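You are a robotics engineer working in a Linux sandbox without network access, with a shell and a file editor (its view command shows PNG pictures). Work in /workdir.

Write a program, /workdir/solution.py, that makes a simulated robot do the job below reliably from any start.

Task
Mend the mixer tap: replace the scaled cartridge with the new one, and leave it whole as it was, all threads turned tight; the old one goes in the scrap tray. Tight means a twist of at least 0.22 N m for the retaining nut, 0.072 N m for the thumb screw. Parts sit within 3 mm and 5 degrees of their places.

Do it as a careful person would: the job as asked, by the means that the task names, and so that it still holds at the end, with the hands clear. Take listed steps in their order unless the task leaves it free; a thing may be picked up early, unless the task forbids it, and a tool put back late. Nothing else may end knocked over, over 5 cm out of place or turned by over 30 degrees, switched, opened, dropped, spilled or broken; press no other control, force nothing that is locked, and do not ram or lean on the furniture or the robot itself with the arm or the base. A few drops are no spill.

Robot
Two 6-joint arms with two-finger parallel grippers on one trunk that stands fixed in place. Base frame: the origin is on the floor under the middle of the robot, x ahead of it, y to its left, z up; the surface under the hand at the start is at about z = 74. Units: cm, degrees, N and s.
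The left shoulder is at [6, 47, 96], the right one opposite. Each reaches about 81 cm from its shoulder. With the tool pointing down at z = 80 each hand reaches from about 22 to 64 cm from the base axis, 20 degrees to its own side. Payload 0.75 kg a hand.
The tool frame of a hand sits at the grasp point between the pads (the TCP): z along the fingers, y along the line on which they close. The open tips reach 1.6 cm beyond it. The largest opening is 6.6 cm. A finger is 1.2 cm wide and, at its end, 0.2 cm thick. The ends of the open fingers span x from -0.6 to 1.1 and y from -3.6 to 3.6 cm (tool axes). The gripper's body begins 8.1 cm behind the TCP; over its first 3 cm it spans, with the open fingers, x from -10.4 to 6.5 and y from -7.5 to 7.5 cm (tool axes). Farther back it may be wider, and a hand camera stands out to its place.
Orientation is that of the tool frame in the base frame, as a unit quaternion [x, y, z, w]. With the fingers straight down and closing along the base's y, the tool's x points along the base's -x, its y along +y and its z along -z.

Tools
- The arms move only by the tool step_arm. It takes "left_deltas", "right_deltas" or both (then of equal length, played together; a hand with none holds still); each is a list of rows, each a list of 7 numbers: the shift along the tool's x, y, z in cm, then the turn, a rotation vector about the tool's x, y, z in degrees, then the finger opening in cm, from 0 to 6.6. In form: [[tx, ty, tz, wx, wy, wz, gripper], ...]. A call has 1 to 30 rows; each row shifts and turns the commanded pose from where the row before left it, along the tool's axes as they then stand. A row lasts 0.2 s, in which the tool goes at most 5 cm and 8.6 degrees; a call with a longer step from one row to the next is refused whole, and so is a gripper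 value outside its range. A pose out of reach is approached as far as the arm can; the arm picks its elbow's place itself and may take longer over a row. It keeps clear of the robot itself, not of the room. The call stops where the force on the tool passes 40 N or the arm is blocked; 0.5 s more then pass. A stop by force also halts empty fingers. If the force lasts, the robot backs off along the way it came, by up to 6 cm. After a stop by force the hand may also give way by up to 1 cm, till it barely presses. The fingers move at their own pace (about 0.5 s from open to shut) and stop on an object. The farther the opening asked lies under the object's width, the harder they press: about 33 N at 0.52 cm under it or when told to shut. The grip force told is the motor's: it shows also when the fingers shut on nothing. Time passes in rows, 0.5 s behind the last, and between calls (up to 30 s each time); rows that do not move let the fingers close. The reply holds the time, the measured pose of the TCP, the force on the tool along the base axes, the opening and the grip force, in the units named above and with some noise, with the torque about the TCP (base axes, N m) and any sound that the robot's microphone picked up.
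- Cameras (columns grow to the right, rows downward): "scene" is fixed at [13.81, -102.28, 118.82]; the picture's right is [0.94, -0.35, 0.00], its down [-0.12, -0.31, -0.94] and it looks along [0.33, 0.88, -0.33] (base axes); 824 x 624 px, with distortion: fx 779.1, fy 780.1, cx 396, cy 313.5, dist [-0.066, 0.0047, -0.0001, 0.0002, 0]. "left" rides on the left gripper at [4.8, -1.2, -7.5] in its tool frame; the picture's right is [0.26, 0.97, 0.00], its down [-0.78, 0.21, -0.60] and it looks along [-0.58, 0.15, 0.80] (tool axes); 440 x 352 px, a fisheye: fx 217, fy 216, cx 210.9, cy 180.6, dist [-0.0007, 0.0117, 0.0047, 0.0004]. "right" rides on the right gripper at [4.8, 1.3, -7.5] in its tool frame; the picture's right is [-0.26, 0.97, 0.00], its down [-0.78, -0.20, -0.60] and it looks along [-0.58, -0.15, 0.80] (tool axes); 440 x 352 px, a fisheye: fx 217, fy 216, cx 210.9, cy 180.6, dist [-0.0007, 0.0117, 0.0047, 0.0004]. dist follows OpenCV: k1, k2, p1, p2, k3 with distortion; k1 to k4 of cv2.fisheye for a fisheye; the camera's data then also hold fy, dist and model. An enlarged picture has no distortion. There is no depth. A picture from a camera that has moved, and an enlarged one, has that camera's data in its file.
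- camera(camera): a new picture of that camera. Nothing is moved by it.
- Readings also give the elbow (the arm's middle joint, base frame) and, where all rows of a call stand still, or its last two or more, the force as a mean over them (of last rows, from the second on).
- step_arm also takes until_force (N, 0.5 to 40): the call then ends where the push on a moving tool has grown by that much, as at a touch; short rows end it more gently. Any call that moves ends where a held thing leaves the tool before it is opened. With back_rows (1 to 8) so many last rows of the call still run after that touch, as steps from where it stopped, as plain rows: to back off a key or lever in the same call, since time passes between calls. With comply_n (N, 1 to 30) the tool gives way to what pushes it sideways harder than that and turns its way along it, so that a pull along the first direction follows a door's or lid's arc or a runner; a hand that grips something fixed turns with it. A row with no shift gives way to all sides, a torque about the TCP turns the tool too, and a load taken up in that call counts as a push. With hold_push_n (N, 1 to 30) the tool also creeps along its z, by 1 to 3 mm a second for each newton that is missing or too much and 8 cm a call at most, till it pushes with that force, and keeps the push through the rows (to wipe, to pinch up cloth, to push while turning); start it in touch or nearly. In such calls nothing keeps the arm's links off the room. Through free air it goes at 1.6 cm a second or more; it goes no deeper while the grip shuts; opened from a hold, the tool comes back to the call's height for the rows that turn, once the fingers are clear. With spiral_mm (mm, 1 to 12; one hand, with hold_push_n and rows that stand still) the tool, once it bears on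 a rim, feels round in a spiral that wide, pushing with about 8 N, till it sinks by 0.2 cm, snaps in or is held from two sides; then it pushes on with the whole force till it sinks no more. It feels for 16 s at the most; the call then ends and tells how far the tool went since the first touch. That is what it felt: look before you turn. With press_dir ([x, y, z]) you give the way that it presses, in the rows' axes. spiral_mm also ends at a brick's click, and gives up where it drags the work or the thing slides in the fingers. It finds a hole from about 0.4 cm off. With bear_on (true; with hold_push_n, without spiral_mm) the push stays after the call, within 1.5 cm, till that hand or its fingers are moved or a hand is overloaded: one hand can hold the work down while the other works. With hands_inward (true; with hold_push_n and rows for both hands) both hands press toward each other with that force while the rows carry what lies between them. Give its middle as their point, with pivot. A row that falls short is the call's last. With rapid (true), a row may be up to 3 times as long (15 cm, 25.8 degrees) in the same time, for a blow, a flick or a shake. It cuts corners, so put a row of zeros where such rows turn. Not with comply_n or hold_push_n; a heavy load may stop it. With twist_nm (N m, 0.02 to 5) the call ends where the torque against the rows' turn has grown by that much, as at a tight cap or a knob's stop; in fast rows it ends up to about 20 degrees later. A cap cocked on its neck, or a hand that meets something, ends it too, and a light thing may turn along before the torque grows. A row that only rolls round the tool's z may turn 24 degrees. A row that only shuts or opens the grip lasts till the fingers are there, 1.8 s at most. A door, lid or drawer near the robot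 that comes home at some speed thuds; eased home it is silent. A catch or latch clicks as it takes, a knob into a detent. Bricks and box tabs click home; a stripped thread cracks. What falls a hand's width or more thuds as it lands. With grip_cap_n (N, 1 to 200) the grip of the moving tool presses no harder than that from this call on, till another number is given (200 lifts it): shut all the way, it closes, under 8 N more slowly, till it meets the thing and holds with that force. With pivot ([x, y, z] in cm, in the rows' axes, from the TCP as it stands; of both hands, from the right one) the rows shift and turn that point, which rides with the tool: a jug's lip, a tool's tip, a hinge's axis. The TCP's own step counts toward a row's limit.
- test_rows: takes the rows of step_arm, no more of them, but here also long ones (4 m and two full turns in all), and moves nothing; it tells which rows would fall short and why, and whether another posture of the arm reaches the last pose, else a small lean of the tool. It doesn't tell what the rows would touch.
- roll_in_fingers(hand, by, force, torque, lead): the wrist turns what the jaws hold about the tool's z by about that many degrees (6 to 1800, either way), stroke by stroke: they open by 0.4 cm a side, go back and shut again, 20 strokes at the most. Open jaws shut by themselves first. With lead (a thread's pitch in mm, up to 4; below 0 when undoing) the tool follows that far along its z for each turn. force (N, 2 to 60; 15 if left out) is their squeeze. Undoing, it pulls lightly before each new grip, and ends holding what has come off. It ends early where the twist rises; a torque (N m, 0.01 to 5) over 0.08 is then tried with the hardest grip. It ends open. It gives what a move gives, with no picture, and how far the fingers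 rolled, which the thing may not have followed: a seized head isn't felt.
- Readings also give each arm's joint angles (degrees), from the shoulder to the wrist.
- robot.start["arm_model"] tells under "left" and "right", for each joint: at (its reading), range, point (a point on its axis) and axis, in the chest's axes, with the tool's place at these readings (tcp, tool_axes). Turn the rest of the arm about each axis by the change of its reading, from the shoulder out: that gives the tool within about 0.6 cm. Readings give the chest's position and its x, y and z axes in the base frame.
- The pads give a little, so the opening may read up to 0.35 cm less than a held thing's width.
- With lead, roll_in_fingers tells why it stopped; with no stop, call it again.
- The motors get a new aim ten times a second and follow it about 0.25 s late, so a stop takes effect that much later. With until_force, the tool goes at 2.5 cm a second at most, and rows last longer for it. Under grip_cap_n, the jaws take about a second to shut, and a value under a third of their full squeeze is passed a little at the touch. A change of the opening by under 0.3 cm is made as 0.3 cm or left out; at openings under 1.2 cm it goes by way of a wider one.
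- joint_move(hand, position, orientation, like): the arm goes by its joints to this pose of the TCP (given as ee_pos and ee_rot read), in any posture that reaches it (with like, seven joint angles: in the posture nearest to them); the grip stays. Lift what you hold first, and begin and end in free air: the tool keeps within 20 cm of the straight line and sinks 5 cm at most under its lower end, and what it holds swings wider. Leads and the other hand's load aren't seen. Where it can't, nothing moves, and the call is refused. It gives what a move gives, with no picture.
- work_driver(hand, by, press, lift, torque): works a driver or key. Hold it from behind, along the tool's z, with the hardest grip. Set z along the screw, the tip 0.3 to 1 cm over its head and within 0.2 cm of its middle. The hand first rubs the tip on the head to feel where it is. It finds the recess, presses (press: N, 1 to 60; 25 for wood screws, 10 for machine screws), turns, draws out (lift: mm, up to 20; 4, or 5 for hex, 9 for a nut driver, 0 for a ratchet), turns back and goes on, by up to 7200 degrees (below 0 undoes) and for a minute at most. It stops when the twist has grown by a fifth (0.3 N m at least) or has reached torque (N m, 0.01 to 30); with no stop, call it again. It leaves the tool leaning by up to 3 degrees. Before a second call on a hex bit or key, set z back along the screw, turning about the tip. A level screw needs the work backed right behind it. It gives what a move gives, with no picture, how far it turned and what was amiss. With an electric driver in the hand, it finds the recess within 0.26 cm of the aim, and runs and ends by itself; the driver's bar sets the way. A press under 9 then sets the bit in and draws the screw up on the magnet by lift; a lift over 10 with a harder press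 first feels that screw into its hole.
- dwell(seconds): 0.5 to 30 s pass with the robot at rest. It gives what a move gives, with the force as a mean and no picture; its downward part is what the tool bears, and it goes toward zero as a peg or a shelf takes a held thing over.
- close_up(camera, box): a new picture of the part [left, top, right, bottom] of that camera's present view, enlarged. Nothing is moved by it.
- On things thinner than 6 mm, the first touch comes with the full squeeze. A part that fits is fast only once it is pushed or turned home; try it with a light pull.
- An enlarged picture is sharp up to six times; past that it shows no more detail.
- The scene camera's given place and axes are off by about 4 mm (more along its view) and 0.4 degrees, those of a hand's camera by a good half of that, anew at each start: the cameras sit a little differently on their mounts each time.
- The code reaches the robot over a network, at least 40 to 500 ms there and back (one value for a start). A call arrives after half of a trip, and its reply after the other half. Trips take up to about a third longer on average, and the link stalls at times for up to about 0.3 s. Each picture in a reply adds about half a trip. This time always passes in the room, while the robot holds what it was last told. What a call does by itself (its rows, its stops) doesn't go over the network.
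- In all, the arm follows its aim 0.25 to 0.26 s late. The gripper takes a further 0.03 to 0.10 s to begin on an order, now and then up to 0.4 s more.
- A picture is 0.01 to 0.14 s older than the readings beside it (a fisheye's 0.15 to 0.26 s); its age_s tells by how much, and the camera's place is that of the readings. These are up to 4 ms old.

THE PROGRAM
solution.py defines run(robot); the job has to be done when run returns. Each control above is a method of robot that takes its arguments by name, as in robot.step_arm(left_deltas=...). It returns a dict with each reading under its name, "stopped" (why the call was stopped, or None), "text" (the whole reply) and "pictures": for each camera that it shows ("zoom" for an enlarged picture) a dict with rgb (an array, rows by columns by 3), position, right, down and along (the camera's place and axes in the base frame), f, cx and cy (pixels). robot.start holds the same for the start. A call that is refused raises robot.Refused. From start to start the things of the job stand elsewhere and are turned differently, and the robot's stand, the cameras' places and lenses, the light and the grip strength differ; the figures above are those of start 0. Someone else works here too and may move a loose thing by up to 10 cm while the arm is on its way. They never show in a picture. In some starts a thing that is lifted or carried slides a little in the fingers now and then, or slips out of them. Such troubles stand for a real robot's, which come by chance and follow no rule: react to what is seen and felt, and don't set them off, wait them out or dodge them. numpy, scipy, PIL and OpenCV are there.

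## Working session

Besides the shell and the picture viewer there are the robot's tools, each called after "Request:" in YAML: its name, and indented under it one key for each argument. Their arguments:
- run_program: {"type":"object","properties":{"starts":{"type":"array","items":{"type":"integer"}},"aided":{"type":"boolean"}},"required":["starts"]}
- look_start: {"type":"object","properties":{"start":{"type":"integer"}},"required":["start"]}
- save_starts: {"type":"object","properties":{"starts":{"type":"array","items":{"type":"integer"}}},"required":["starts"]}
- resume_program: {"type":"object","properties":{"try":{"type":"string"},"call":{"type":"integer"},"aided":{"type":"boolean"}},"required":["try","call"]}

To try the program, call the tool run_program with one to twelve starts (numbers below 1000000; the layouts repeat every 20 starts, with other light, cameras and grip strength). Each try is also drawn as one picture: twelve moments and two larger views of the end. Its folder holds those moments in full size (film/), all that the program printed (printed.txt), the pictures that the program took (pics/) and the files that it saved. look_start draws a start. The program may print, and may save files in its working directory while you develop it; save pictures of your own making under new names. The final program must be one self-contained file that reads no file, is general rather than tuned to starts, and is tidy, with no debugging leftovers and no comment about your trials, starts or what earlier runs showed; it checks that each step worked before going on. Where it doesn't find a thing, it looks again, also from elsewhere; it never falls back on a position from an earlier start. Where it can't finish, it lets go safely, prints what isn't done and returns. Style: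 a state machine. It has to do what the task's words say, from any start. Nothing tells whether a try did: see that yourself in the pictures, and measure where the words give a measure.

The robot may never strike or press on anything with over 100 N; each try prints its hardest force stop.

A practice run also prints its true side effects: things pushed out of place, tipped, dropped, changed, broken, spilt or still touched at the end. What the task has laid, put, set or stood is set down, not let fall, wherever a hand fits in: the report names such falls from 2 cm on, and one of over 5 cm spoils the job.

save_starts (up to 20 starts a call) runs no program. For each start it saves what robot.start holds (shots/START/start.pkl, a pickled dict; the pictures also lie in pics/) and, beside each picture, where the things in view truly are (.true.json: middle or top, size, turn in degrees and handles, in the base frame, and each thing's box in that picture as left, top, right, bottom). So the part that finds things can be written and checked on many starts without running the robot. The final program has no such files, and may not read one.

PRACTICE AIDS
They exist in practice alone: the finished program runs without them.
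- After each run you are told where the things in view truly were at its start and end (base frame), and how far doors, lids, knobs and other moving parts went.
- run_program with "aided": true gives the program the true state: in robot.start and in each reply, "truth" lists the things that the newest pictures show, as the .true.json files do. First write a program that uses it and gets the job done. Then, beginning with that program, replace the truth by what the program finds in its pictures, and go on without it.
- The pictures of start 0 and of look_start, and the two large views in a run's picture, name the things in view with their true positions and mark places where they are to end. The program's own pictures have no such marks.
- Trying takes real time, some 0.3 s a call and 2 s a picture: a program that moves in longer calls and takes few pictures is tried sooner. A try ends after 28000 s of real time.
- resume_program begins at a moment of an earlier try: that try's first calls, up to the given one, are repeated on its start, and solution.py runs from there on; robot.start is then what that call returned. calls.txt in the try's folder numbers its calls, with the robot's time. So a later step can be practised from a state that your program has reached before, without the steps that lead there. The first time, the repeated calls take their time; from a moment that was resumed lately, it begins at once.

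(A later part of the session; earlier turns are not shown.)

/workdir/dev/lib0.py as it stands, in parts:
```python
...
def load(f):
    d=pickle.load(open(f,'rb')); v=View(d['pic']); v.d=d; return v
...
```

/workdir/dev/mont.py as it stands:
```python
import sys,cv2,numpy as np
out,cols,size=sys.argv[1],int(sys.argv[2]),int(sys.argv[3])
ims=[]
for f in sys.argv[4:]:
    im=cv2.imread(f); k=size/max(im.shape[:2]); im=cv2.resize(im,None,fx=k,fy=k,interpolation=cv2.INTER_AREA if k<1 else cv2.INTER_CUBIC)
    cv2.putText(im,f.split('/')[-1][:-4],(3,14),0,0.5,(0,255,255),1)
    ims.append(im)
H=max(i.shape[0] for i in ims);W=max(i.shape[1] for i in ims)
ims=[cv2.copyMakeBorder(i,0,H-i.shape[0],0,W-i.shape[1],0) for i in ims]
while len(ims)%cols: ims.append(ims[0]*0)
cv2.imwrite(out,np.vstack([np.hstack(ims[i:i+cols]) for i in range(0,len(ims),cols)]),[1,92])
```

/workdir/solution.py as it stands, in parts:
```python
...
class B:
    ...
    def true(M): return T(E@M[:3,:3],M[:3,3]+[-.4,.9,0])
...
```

View /workdir/start0/pics/000_scene.png

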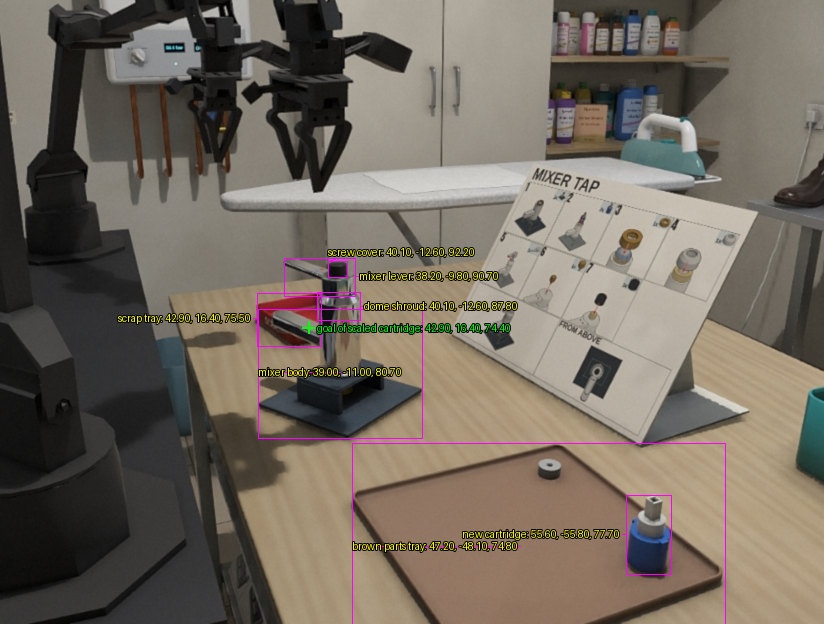

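```bash
cd /workdir && ls runs/002_start0 runs/003_start0 runs/004_start0 | head -220 | tr '\n' ' '; cat shots/0/pics/000_scene.true.json | python3 -c "import json,sys; [print(t) for t in json.load(sys.stdin)]"
```

```text
runs/002_start0: calls.txt cart.png film film.png hold.png l1.png l2.png l3.png l4.png pics printed.txt r1.png solution.py tap.png  runs/003_start0: calls.txt film film.png p0.pkl p0.png p1.pkl p1.png p2.pkl p2.png p3.pkl p3.png p4.pkl p4.png p5.pkl p5.png p6.pkl p6.png p7.pkl p7.png pics printed.txt solution.py z0.pkl z0.png z1.pkl z1.png z2.pkl z2.png z3.pkl z3.png z4.pkl z4.png z5.pkl z5.png z6.pkl z6.png z7.pkl z7.png  runs/004_start0: calls.txt f0.pkl f0.png f1.2.pkl f1.2.png f2.pkl f2.png f3.5.pkl f3.5.png f5.pkl f5.png f6.6.pkl f6.6.png film film.png g0.pkl g0.png g1.2.pkl g1.2.png g2.pkl g2.png g3.5.pkl g3.5.png g5.pkl g5.png g6.6.pkl g6.6.png j00.pkl j00.png j02.pkl j02.png j04.pkl j04.png j06.pkl j06.png j08.pkl j08.png j10.pkl j10.png j12.pkl j12.png j14.pkl j14.png j16.pkl j16.png j18.pkl j18.png j20.pkl j20.png j22.pkl j22.png j24.pkl j24.png j26.pkl j26.png j28.pkl j28.png j30.pkl j30.png j32.pkl j32.png j34.pkl j34.png j36.pkl j36.png j38.pkl j38.png j40.pkl j40.png j42.pkl j42.png j44.pkl j44.png log.pkl pics printed.txt r00.pkl r00.png r01.pkl r01.png r02.pkl r02.png r03.pkl r03.png r04.pkl r04.png r05.pkl r05.png r06.pkl r06.png r07.pkl r07.png r08.pkl r08.png r09.pkl r09.png r10.pkl r10.png r11.pkl r11.png r12.pkl r12.png r13.pkl r13.png r14.pkl r14.png r15.pkl r15.png r16.pkl r16.png r17.pkl r17.png r18.pkl r18.png r19.pkl r19.png r20.pkl r20.png r21.pkl r21.png r22.pkl r22.png r23.pkl r23.png r24.pkl r24.png r25.pkl r25.png r26.pkl r26.png r27.pkl r27.png r28.pkl r28.png r29.pkl r29.png solution.py start.pkl time_s
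things
```

```bash
cd /workdir && python3 -c "
import json
d=json.load(open('shots/0/pics/000_scene.true.json'))
for t in d['things']: print(t)"; cd runs/002_start0; python3 ../../dev/mont.py /tmp/a.jpg 2 800 l1.png l2.png l3.png l4.png;  python3 ../../dev/mont.py /tmp/b.jpg 2 700 cart.png hold.png tap.png r1.png; cd ../003_start0;  python3 ../../dev/mont.py /tmp/c.jpg 4 400 p0.png p2.png p4.png p6.png z0.png z2.png z4.png z6.png
```

```text
{'name': 'mixer body', 'centre': [39.0, -11.0, 80.7], 'size': [16.0, 18.9, 13.4], 'yaw': -146.0, 'tilt': 0, 'foot_top_z': [74.0, 87.4], 'box': [258, 309, 422, 438]}
{'name': 'new cartridge', 'centre': [55.6, -55.8, 77.7], 'size': [4.0, 3.5, 6.6], 'yaw': -88.0, 'tilt': 0, 'foot_top_z': [74.4, 81.0], 'box': [626, 495, 671, 574]}
{'name': 'mixer lever', 'centre': [38.2, -9.8, 90.7], 'size': [4.1, 10.8, 2.9], 'yaw': -146.0, 'tilt': 0, 'foot_top_z': [89.2, 92.1], 'box': [284, 258, 355, 296]}
{'name': 'dome shroud', 'centre': [40.1, -12.6, 87.8], 'size': [5.2, 5.2, 2.7], 'yaw': -146.0, 'tilt': 0, 'foot_top_z': [86.4, 89.1], 'box': [317, 292, 360, 320]}
{'name': 'screw cover', 'centre': [40.1, -12.6, 92.2], 'size': [2.4, 2.4, 1.4], 'yaw': -146.0, 'tilt': 0, 'foot_top_z': [91.5, 92.9], 'box': [328, 261, 347, 277]}
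{'name': 'scrap', 'top': [42.9, 16.4, 74.4], 'size': [14.4, 11.4], 'yaw': -79.0}
{'name': 'scrap tray', 'centre': [42.9, 16.4, 75.5], 'size': [15.0, 12.0, 3.0], 'yaw': -79.0, 'tilt': 0, 'foot_top_z': [74.0, 77.0], 'box': [257, 293, 321, 346]}
{'name': 'brown parts tray', 'centre': [47.2, -48.1, 74.8], 'size': [26.0, 26.0, 1.6], 'yaw': -88.0, 'tilt': 0, 'foot_top_z': [74.0, 75.6], 'box': [352, 443, 725, 646]}
```

View /tmp/a.jpg

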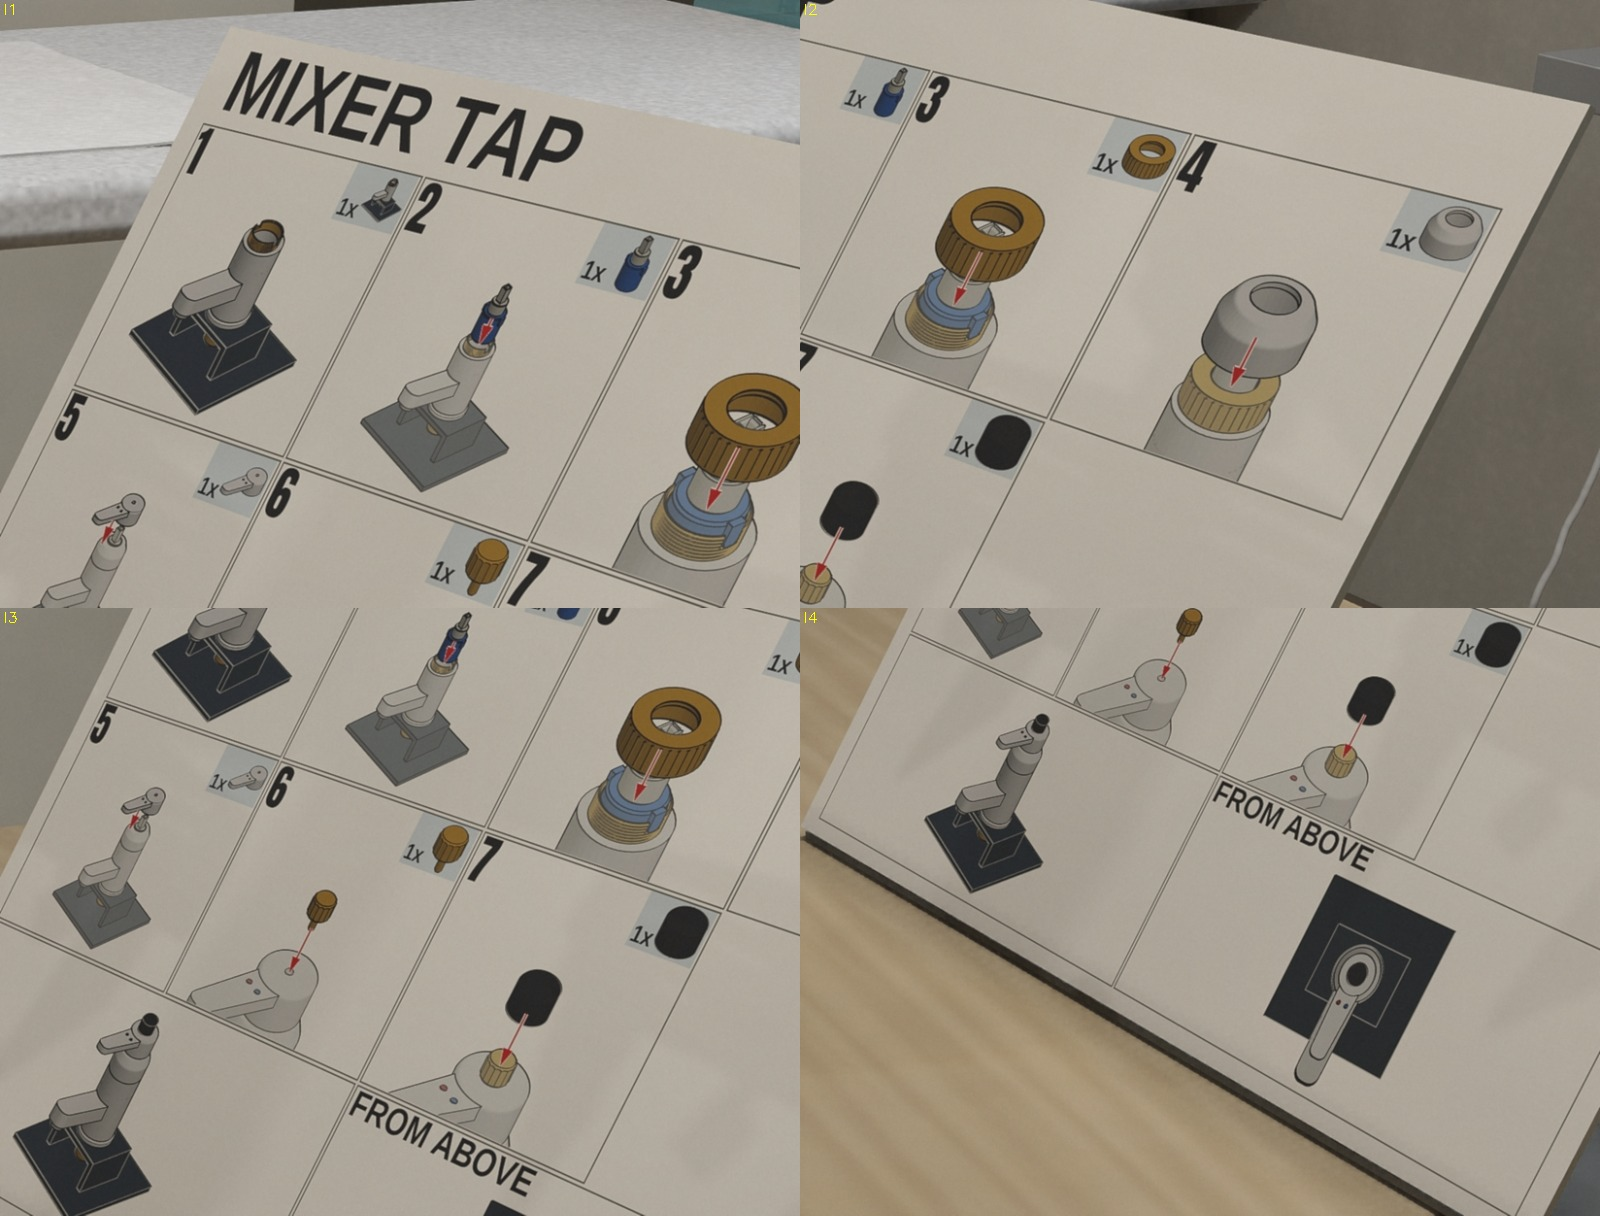

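View /tmp/b.jpg

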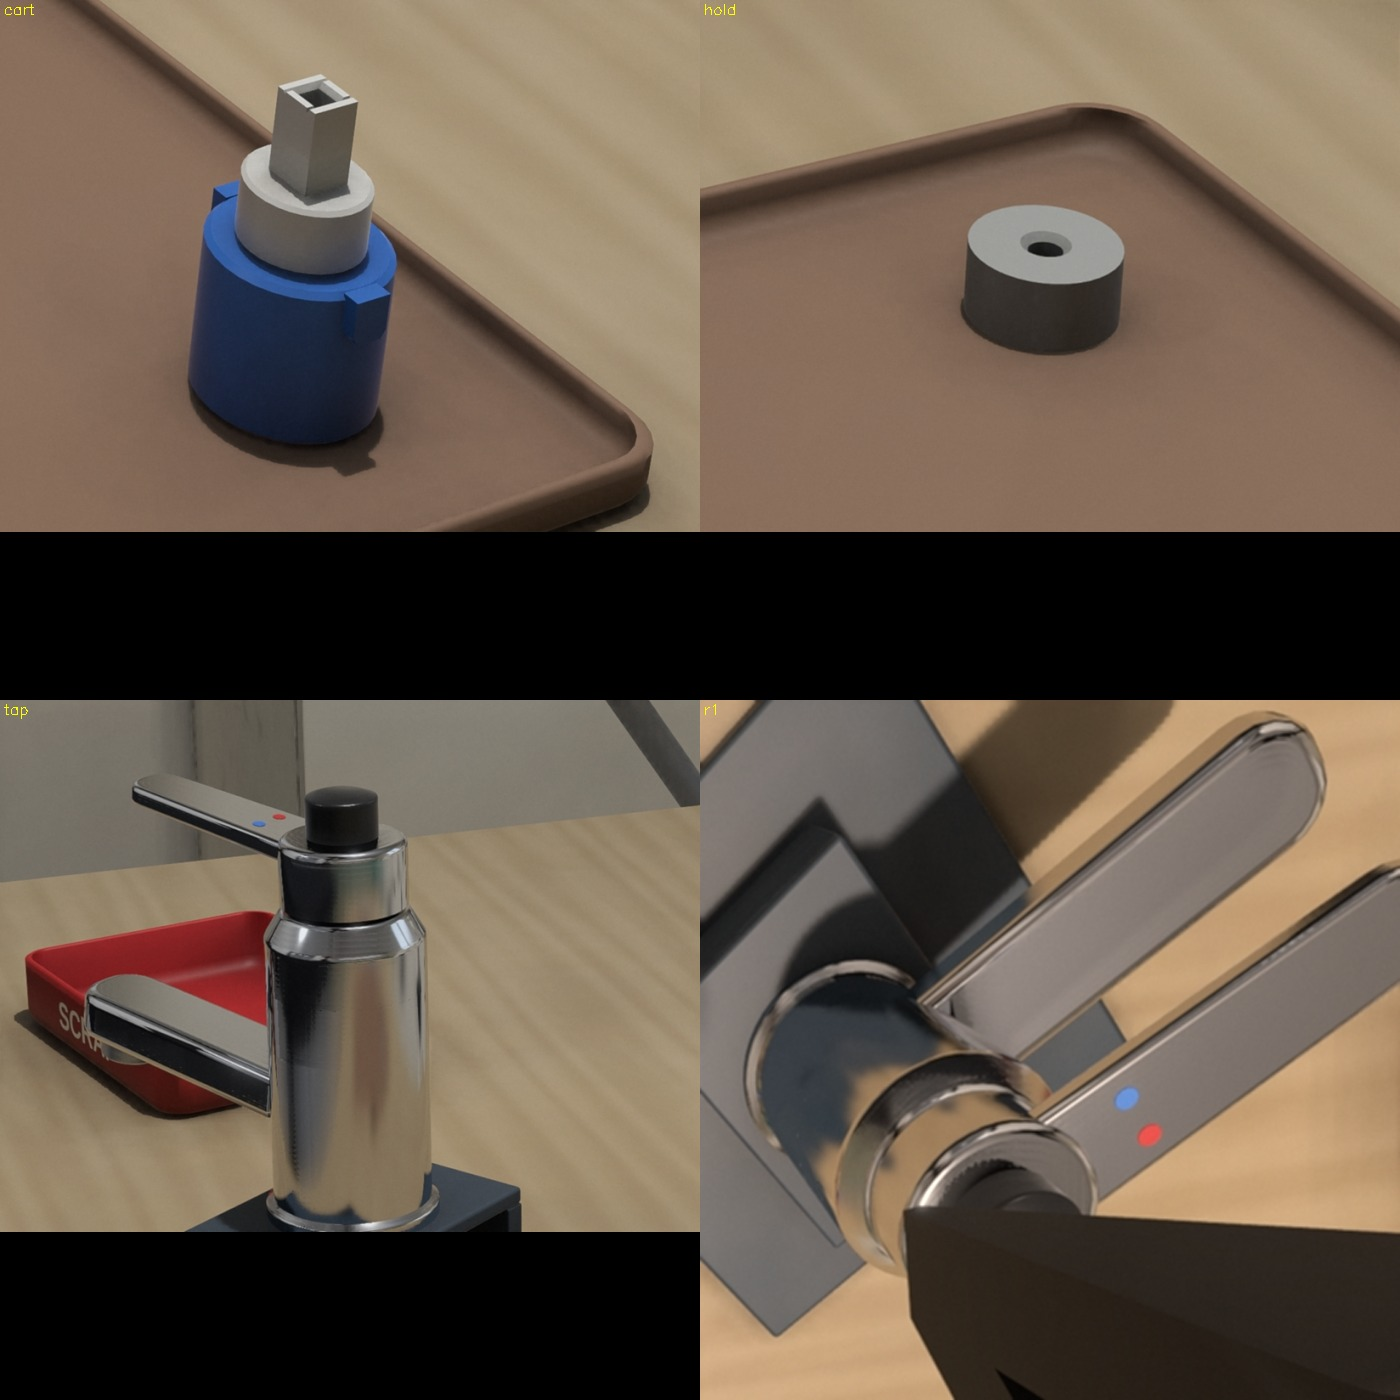

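View /tmp/c.jpg

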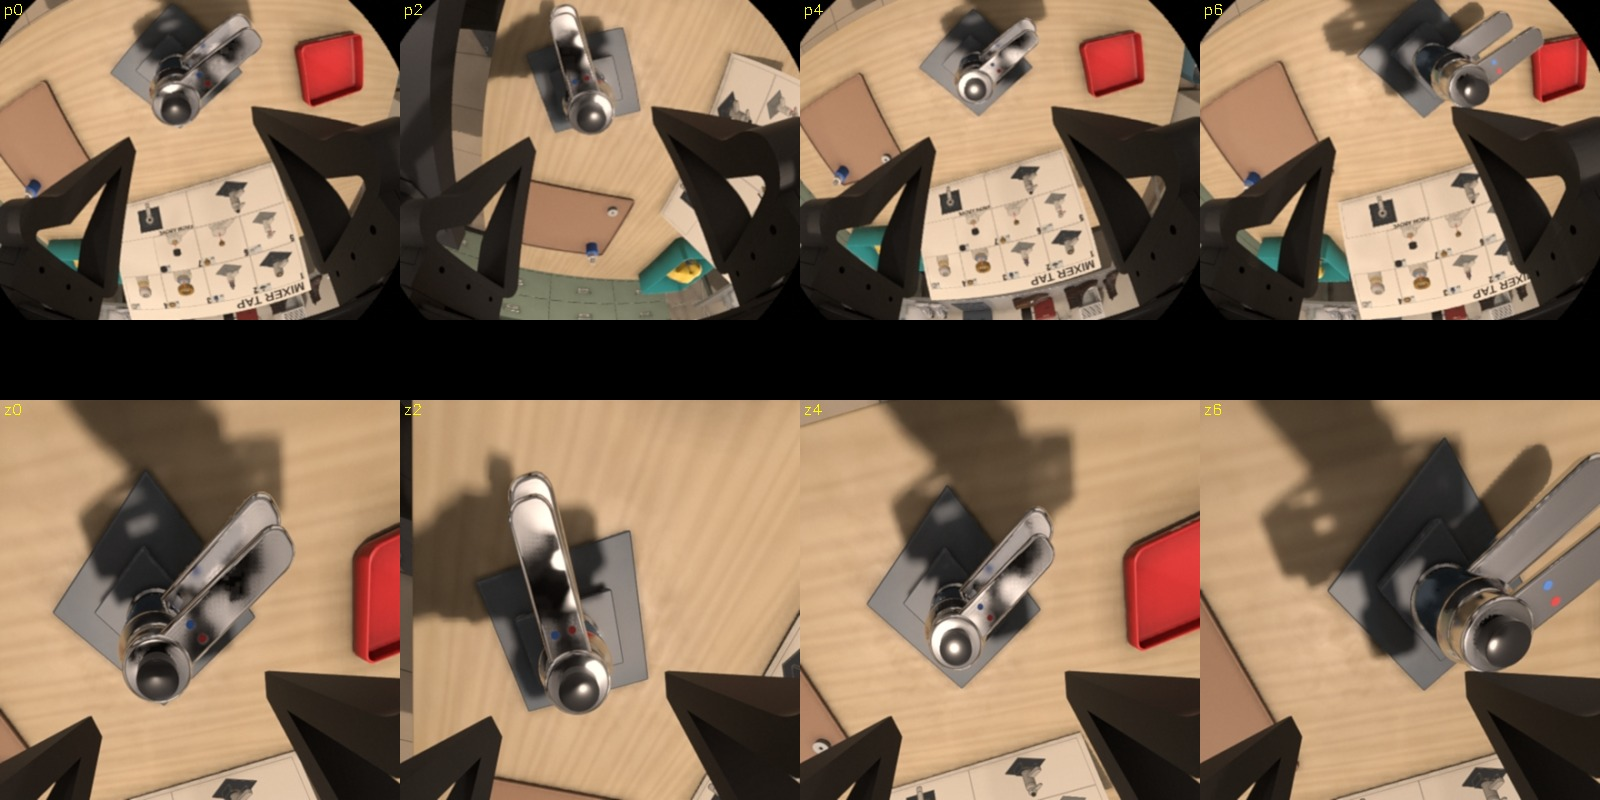

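```bash
cd /workdir && python3 - <<'E'
import pickle,numpy as np
s=pickle.load(open('shots/2/start.pkl','rb'))
print(s.keys())
for k,v in s['arm_model']['right'].items(): print(k,v)
for k,v in s['arm_model']['left'].items(): print(k,v)
print({k:v for k,v in s['pictures']['right'].items() if k!='rgb'})
print(s['text'][:1500])
E
head -20 runs/004_start0/calls.txt; cat dev/ba5.py
```

```text
dict_keys(['stopped', 'text', 'time_s', 'left_ee_pos', 'left_ee_rot', 'left_force', 'left_ft_torque', 'left_width', 'left_grasp_force', 'left_joint angles', 'left_elbow', 'right_ee_pos', 'right_ee_rot', 'right_force', 'right_ft_torque', 'right_width', 'right_grasp_force', 'right_joint angles', 'right_elbow', 'chest position', 'chest axes', 'pictures', 'arm_model'])
at [60.31, 15.59, 0.0, 60.28, 0.03, 105.04, 59.97]
range [[-175.0, 175.0], [-104.0, 70.0], [0.0, 0.0], [2.0, 178.0], [-175.0, 175.0], [-105.0, 126.0], [-175.0, 175.0]]
point [[6.0, -47.0, -4.8], [6.0, -47.0, 0.0], [6.0, -47.0, 0.0], [12.83, -35.01, 27.3], [22.44, -18.16, 32.18], [27.24, -9.74, 34.62], [27.16, -9.88, 24.15]]
axis [[0.0, 0.0, 1.0], [-0.8687, 0.4953, 0.0], [0.0, 0.0, 0.0], [-0.8687, 0.4953, 0.0], [0.4803, 0.8425, 0.2442], [-0.8688, 0.4951, 0.0006], [-0.0083, -0.0135, -0.9999]]
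slides [False, False, False, False, False, False, False]
tcp [27.08, -10.01, 14.65]
tool_axes [[-1.0, -0.0052, 0.0076], [-0.0053, 0.9999, -0.0135], [-0.0075, -0.0135, -0.9999]]
at [51.24, 12.83, 0.0, 73.66, 0.01, 94.3, 51.02]
range [[-175.0, 175.0], [-104.0, 70.0], [0.0, 0.0], [2.0, 178.0], [-175.0, 175.0], [-105.0, 126.0], [-175.0, 175.0]]
point [[6.0, 47.0, -4.81], [6.0, 47.0, 0.0], [6.0, 47.0, 0.0], [13.81, 37.28, 27.93], [26.3, 21.71, 29.15], [32.55, 13.93, 29.77], [32.46, 14.04, 19.29]]
axis [[0.0, 0.0, -1.0], [0.7797, 0.6261, 0.0], [0.0, 0.0, 0.0], [0.7797, 0.6261, 0.0], [-0.6249, 0.7783, -0.0612], [0.7797, 0.6261, -0.0001], [0.0087, -0.0107, 0.9999]]
slides [False, False, False, False, False, False, False]
tcp [32.39, 14.14, 9.79]
tool_axes [[-1.0, 0.003, 0.0079], [0.0031, 0.9999, 0.0106], [-0.0079, 0.0107, -0.9999]]
{'position': array([ 22.37,  -8.68, 118.2 ]), 'right': array([ 0.252 ,  0.9676, -0.0147]), 'down': array([ 0.7812, -0.1945,  0.5932]), 'along': array([ 0.5712, -0.161 , -0.8049]), 'f': 217.0, 'cx': 210.9, 'cy': 180.6, 'fy': 216.0, 'dist': array([-0.0007,  0.0117,  0.0047,  0.0004]), 'model': 'fisheye', 'age_s': 0.232}
time_s: 0.0
left_ee_pos: [32.39, 14.17, 105.78]
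left_ee_rot: [0.002, 1.0, 0.005, -0.004]
left_force: [1.2, 0.4, 0.0]
left_ft_torque: [0.04, -0.03, -0.01]
left_width: 6.61
left_grasp_force: 0.1
left_joint angles: [51.2, 12.8, 0.0, 73.7, 0.0, 94.3, 51.0]
left_elbow: [13.82, 37.33, 123.91]
right_ee_pos: [27.09, -10.02, 110.63]
right_ee_rot: [-0.003, 1.0, -0.007, -0.004]
right_force: [-0.2, -0.7, -0.1]
right_ft_torque: [0.04, -0.01, 0.04]
right_width: 6.61
right_grasp_force: 0.1
right_joint angles: [60.3, 15.6, 0.0, 60.3, 0.0, 105.0, 60.0]
right_elbow: [12.8, -35.0, 123.29]
chest position: [0.0, 0.01, 95.98]
chest axes: [[1.0, 0.0, 0.0], [0.0, 1.0, 0.0], [0.0, 0.0, 1.0]]
1 2.8 s step_arm
2 6.2 s step_arm
3 7.1 s step_arm
4 8.1 s step_arm
5 8.3 s close_up
6 9.4 s step_arm
7 10.4 s step_arm
8 10.7 s close_up
9 11.8 s step_arm
10 12.8 s step_arm
11 13.1 s close_up
12 14.2 s step_arm
13 15.3 s step_arm
14 15.6 s close_up
15 16.7 s step_arm
16 17.6 s step_arm
17 17.9 s close_up
18 19.1 s step_arm
19 20.1 s step_arm
20 20.3 s close_up
import sys,glob; sys.path.insert(0,'dev')
from lib0 import *
st=pickle.load(open('runs/004_start0/start.pkl','rb')); K=Kin(st,'right')
obs=pickle.load(open('/tmp/obs3.pkl','rb'))
mount=np.mean([inv(readT(o['v'].d['last'],'right'))@o['v'].T for o in obs],0); mount=T(Rot.from_matrix(mount[:3,:3]).as_matrix(),mount[:3,3])
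for o in obs:
    o['q']=K.ik(o['v'].T@inv(mount),readq(o['v'].d['last'],'right')); o['g']=K.fk(o['q'],True)[1][2]
def unpack(x): return dict(dq=x[:6],c=x[6:12],mount=x[12:18],tap=x[18:21],ecc=x[21:33],base=x[33:36],gain=x[36:42],dots=x[42:44])
def tool(o,P):
    q=o['q']; s=np.radians(q)
    return T(rv([*P['base'][:2],0]),[0,0,P['base'][2]])@K.fk(q+P['dq']+P['c']*o['g']+P['ecc'][:6]*np.sin(s)+P['ecc'][6:]*np.cos(s)+P['gain']*np.radians(q-K.q0))
def res1(o,P):
    W=T(Rz(-146+P['tap'][2]),[40.1+P['tap'][0],-12.6+P['tap'][1],74])
    C=inv(W)@tool(o,P)@pose6(P['mount'])@mount
    Cm=inv(pose6(o['x'])@o['M']); Sh=np.eye(3); Sh[:2,2]=P['dots']/17
    tm=Cm@inv(mount); t=C@inv(mount)
    return np.r_[t[:3,3]-Sh@tm[:3,3],0.3*(logR(C@inv(Cm))-np.degrees(np.r_[-P['dots'][1],P['dots'][0],0]/17))]
e=1e-4
for name,sig in dict(off=np.r_[[5]*6,[e]*6,[.2]*3,[.3]*3,.05,.05,.3,[e]*21,.1,.1],
   sag=np.r_[[5]*6,[5]*6,[.2]*3,[.3]*3,.05,.05,.3,[e]*21,.1,.1],
   gain=np.r_[[5]*6,[e]*6,[.2]*3,[.3]*3,.05,.05,.3,[e]*15,[3]*6,.1,.1],
   ecc=np.r_[[5]*6,[5]*6,[.2]*3,[.3]*3,.05,.05,.3,[2]*12,[e]*9,.1,.1]).items():
    f=lambda x:np.concatenate([res1(o,unpack(x)) for o in obs])*25
    x,r,H=gn(f,np.zeros(44),(np.zeros(44),sig),it=1,scale=100)
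    x,r,H=gn(f,x,(np.zeros(44),sig),it=6,scale=1)
    P=unpack(x); r=r.reshape(-1,6)/25/[1,1,1,.3,.3,.3]; print(name,'rms',np.sqrt(np.mean(r**2,0)),np.median(np.abs(r),0))
    for k,v in P.items():
        if np.abs(v).max()>.005: print('  ',k,v)
    if name=='sag': print(np.c_[r,[o['v'].d['last']['right_force'] for o in obs]].round(2))
np.set_printoptions(precision=2)
P['dots']*=1
for o in sorted(obs,key=lambda o:o['q'][1]):
    W=T(Rz(-146+P['tap'][2]),[40.1+P['tap'][0],-12.6+P['tap'][1],74])
    Cm=inv(pose6(o['x'])@o['M']); fix=T(rv(np.degrees(np.r_[-P['dots'][1],P['dots'][0],0]/17)))
    t=W@fix@Cm@inv(mount)@inv(pose6(P['mount']))
    l=o['v'].d['last']; rd=readT(l,'right'); fq=K.fk(readq(l,'right'))
    print(o['n'],o['q'],K.ik(t,o['q'])-o['q'],o['q']-readq(l,'right'),(o['v'].T@inv(mount))[:3,3]-rd[:3,3],rd[:3,3]-fq[:3,3])
```

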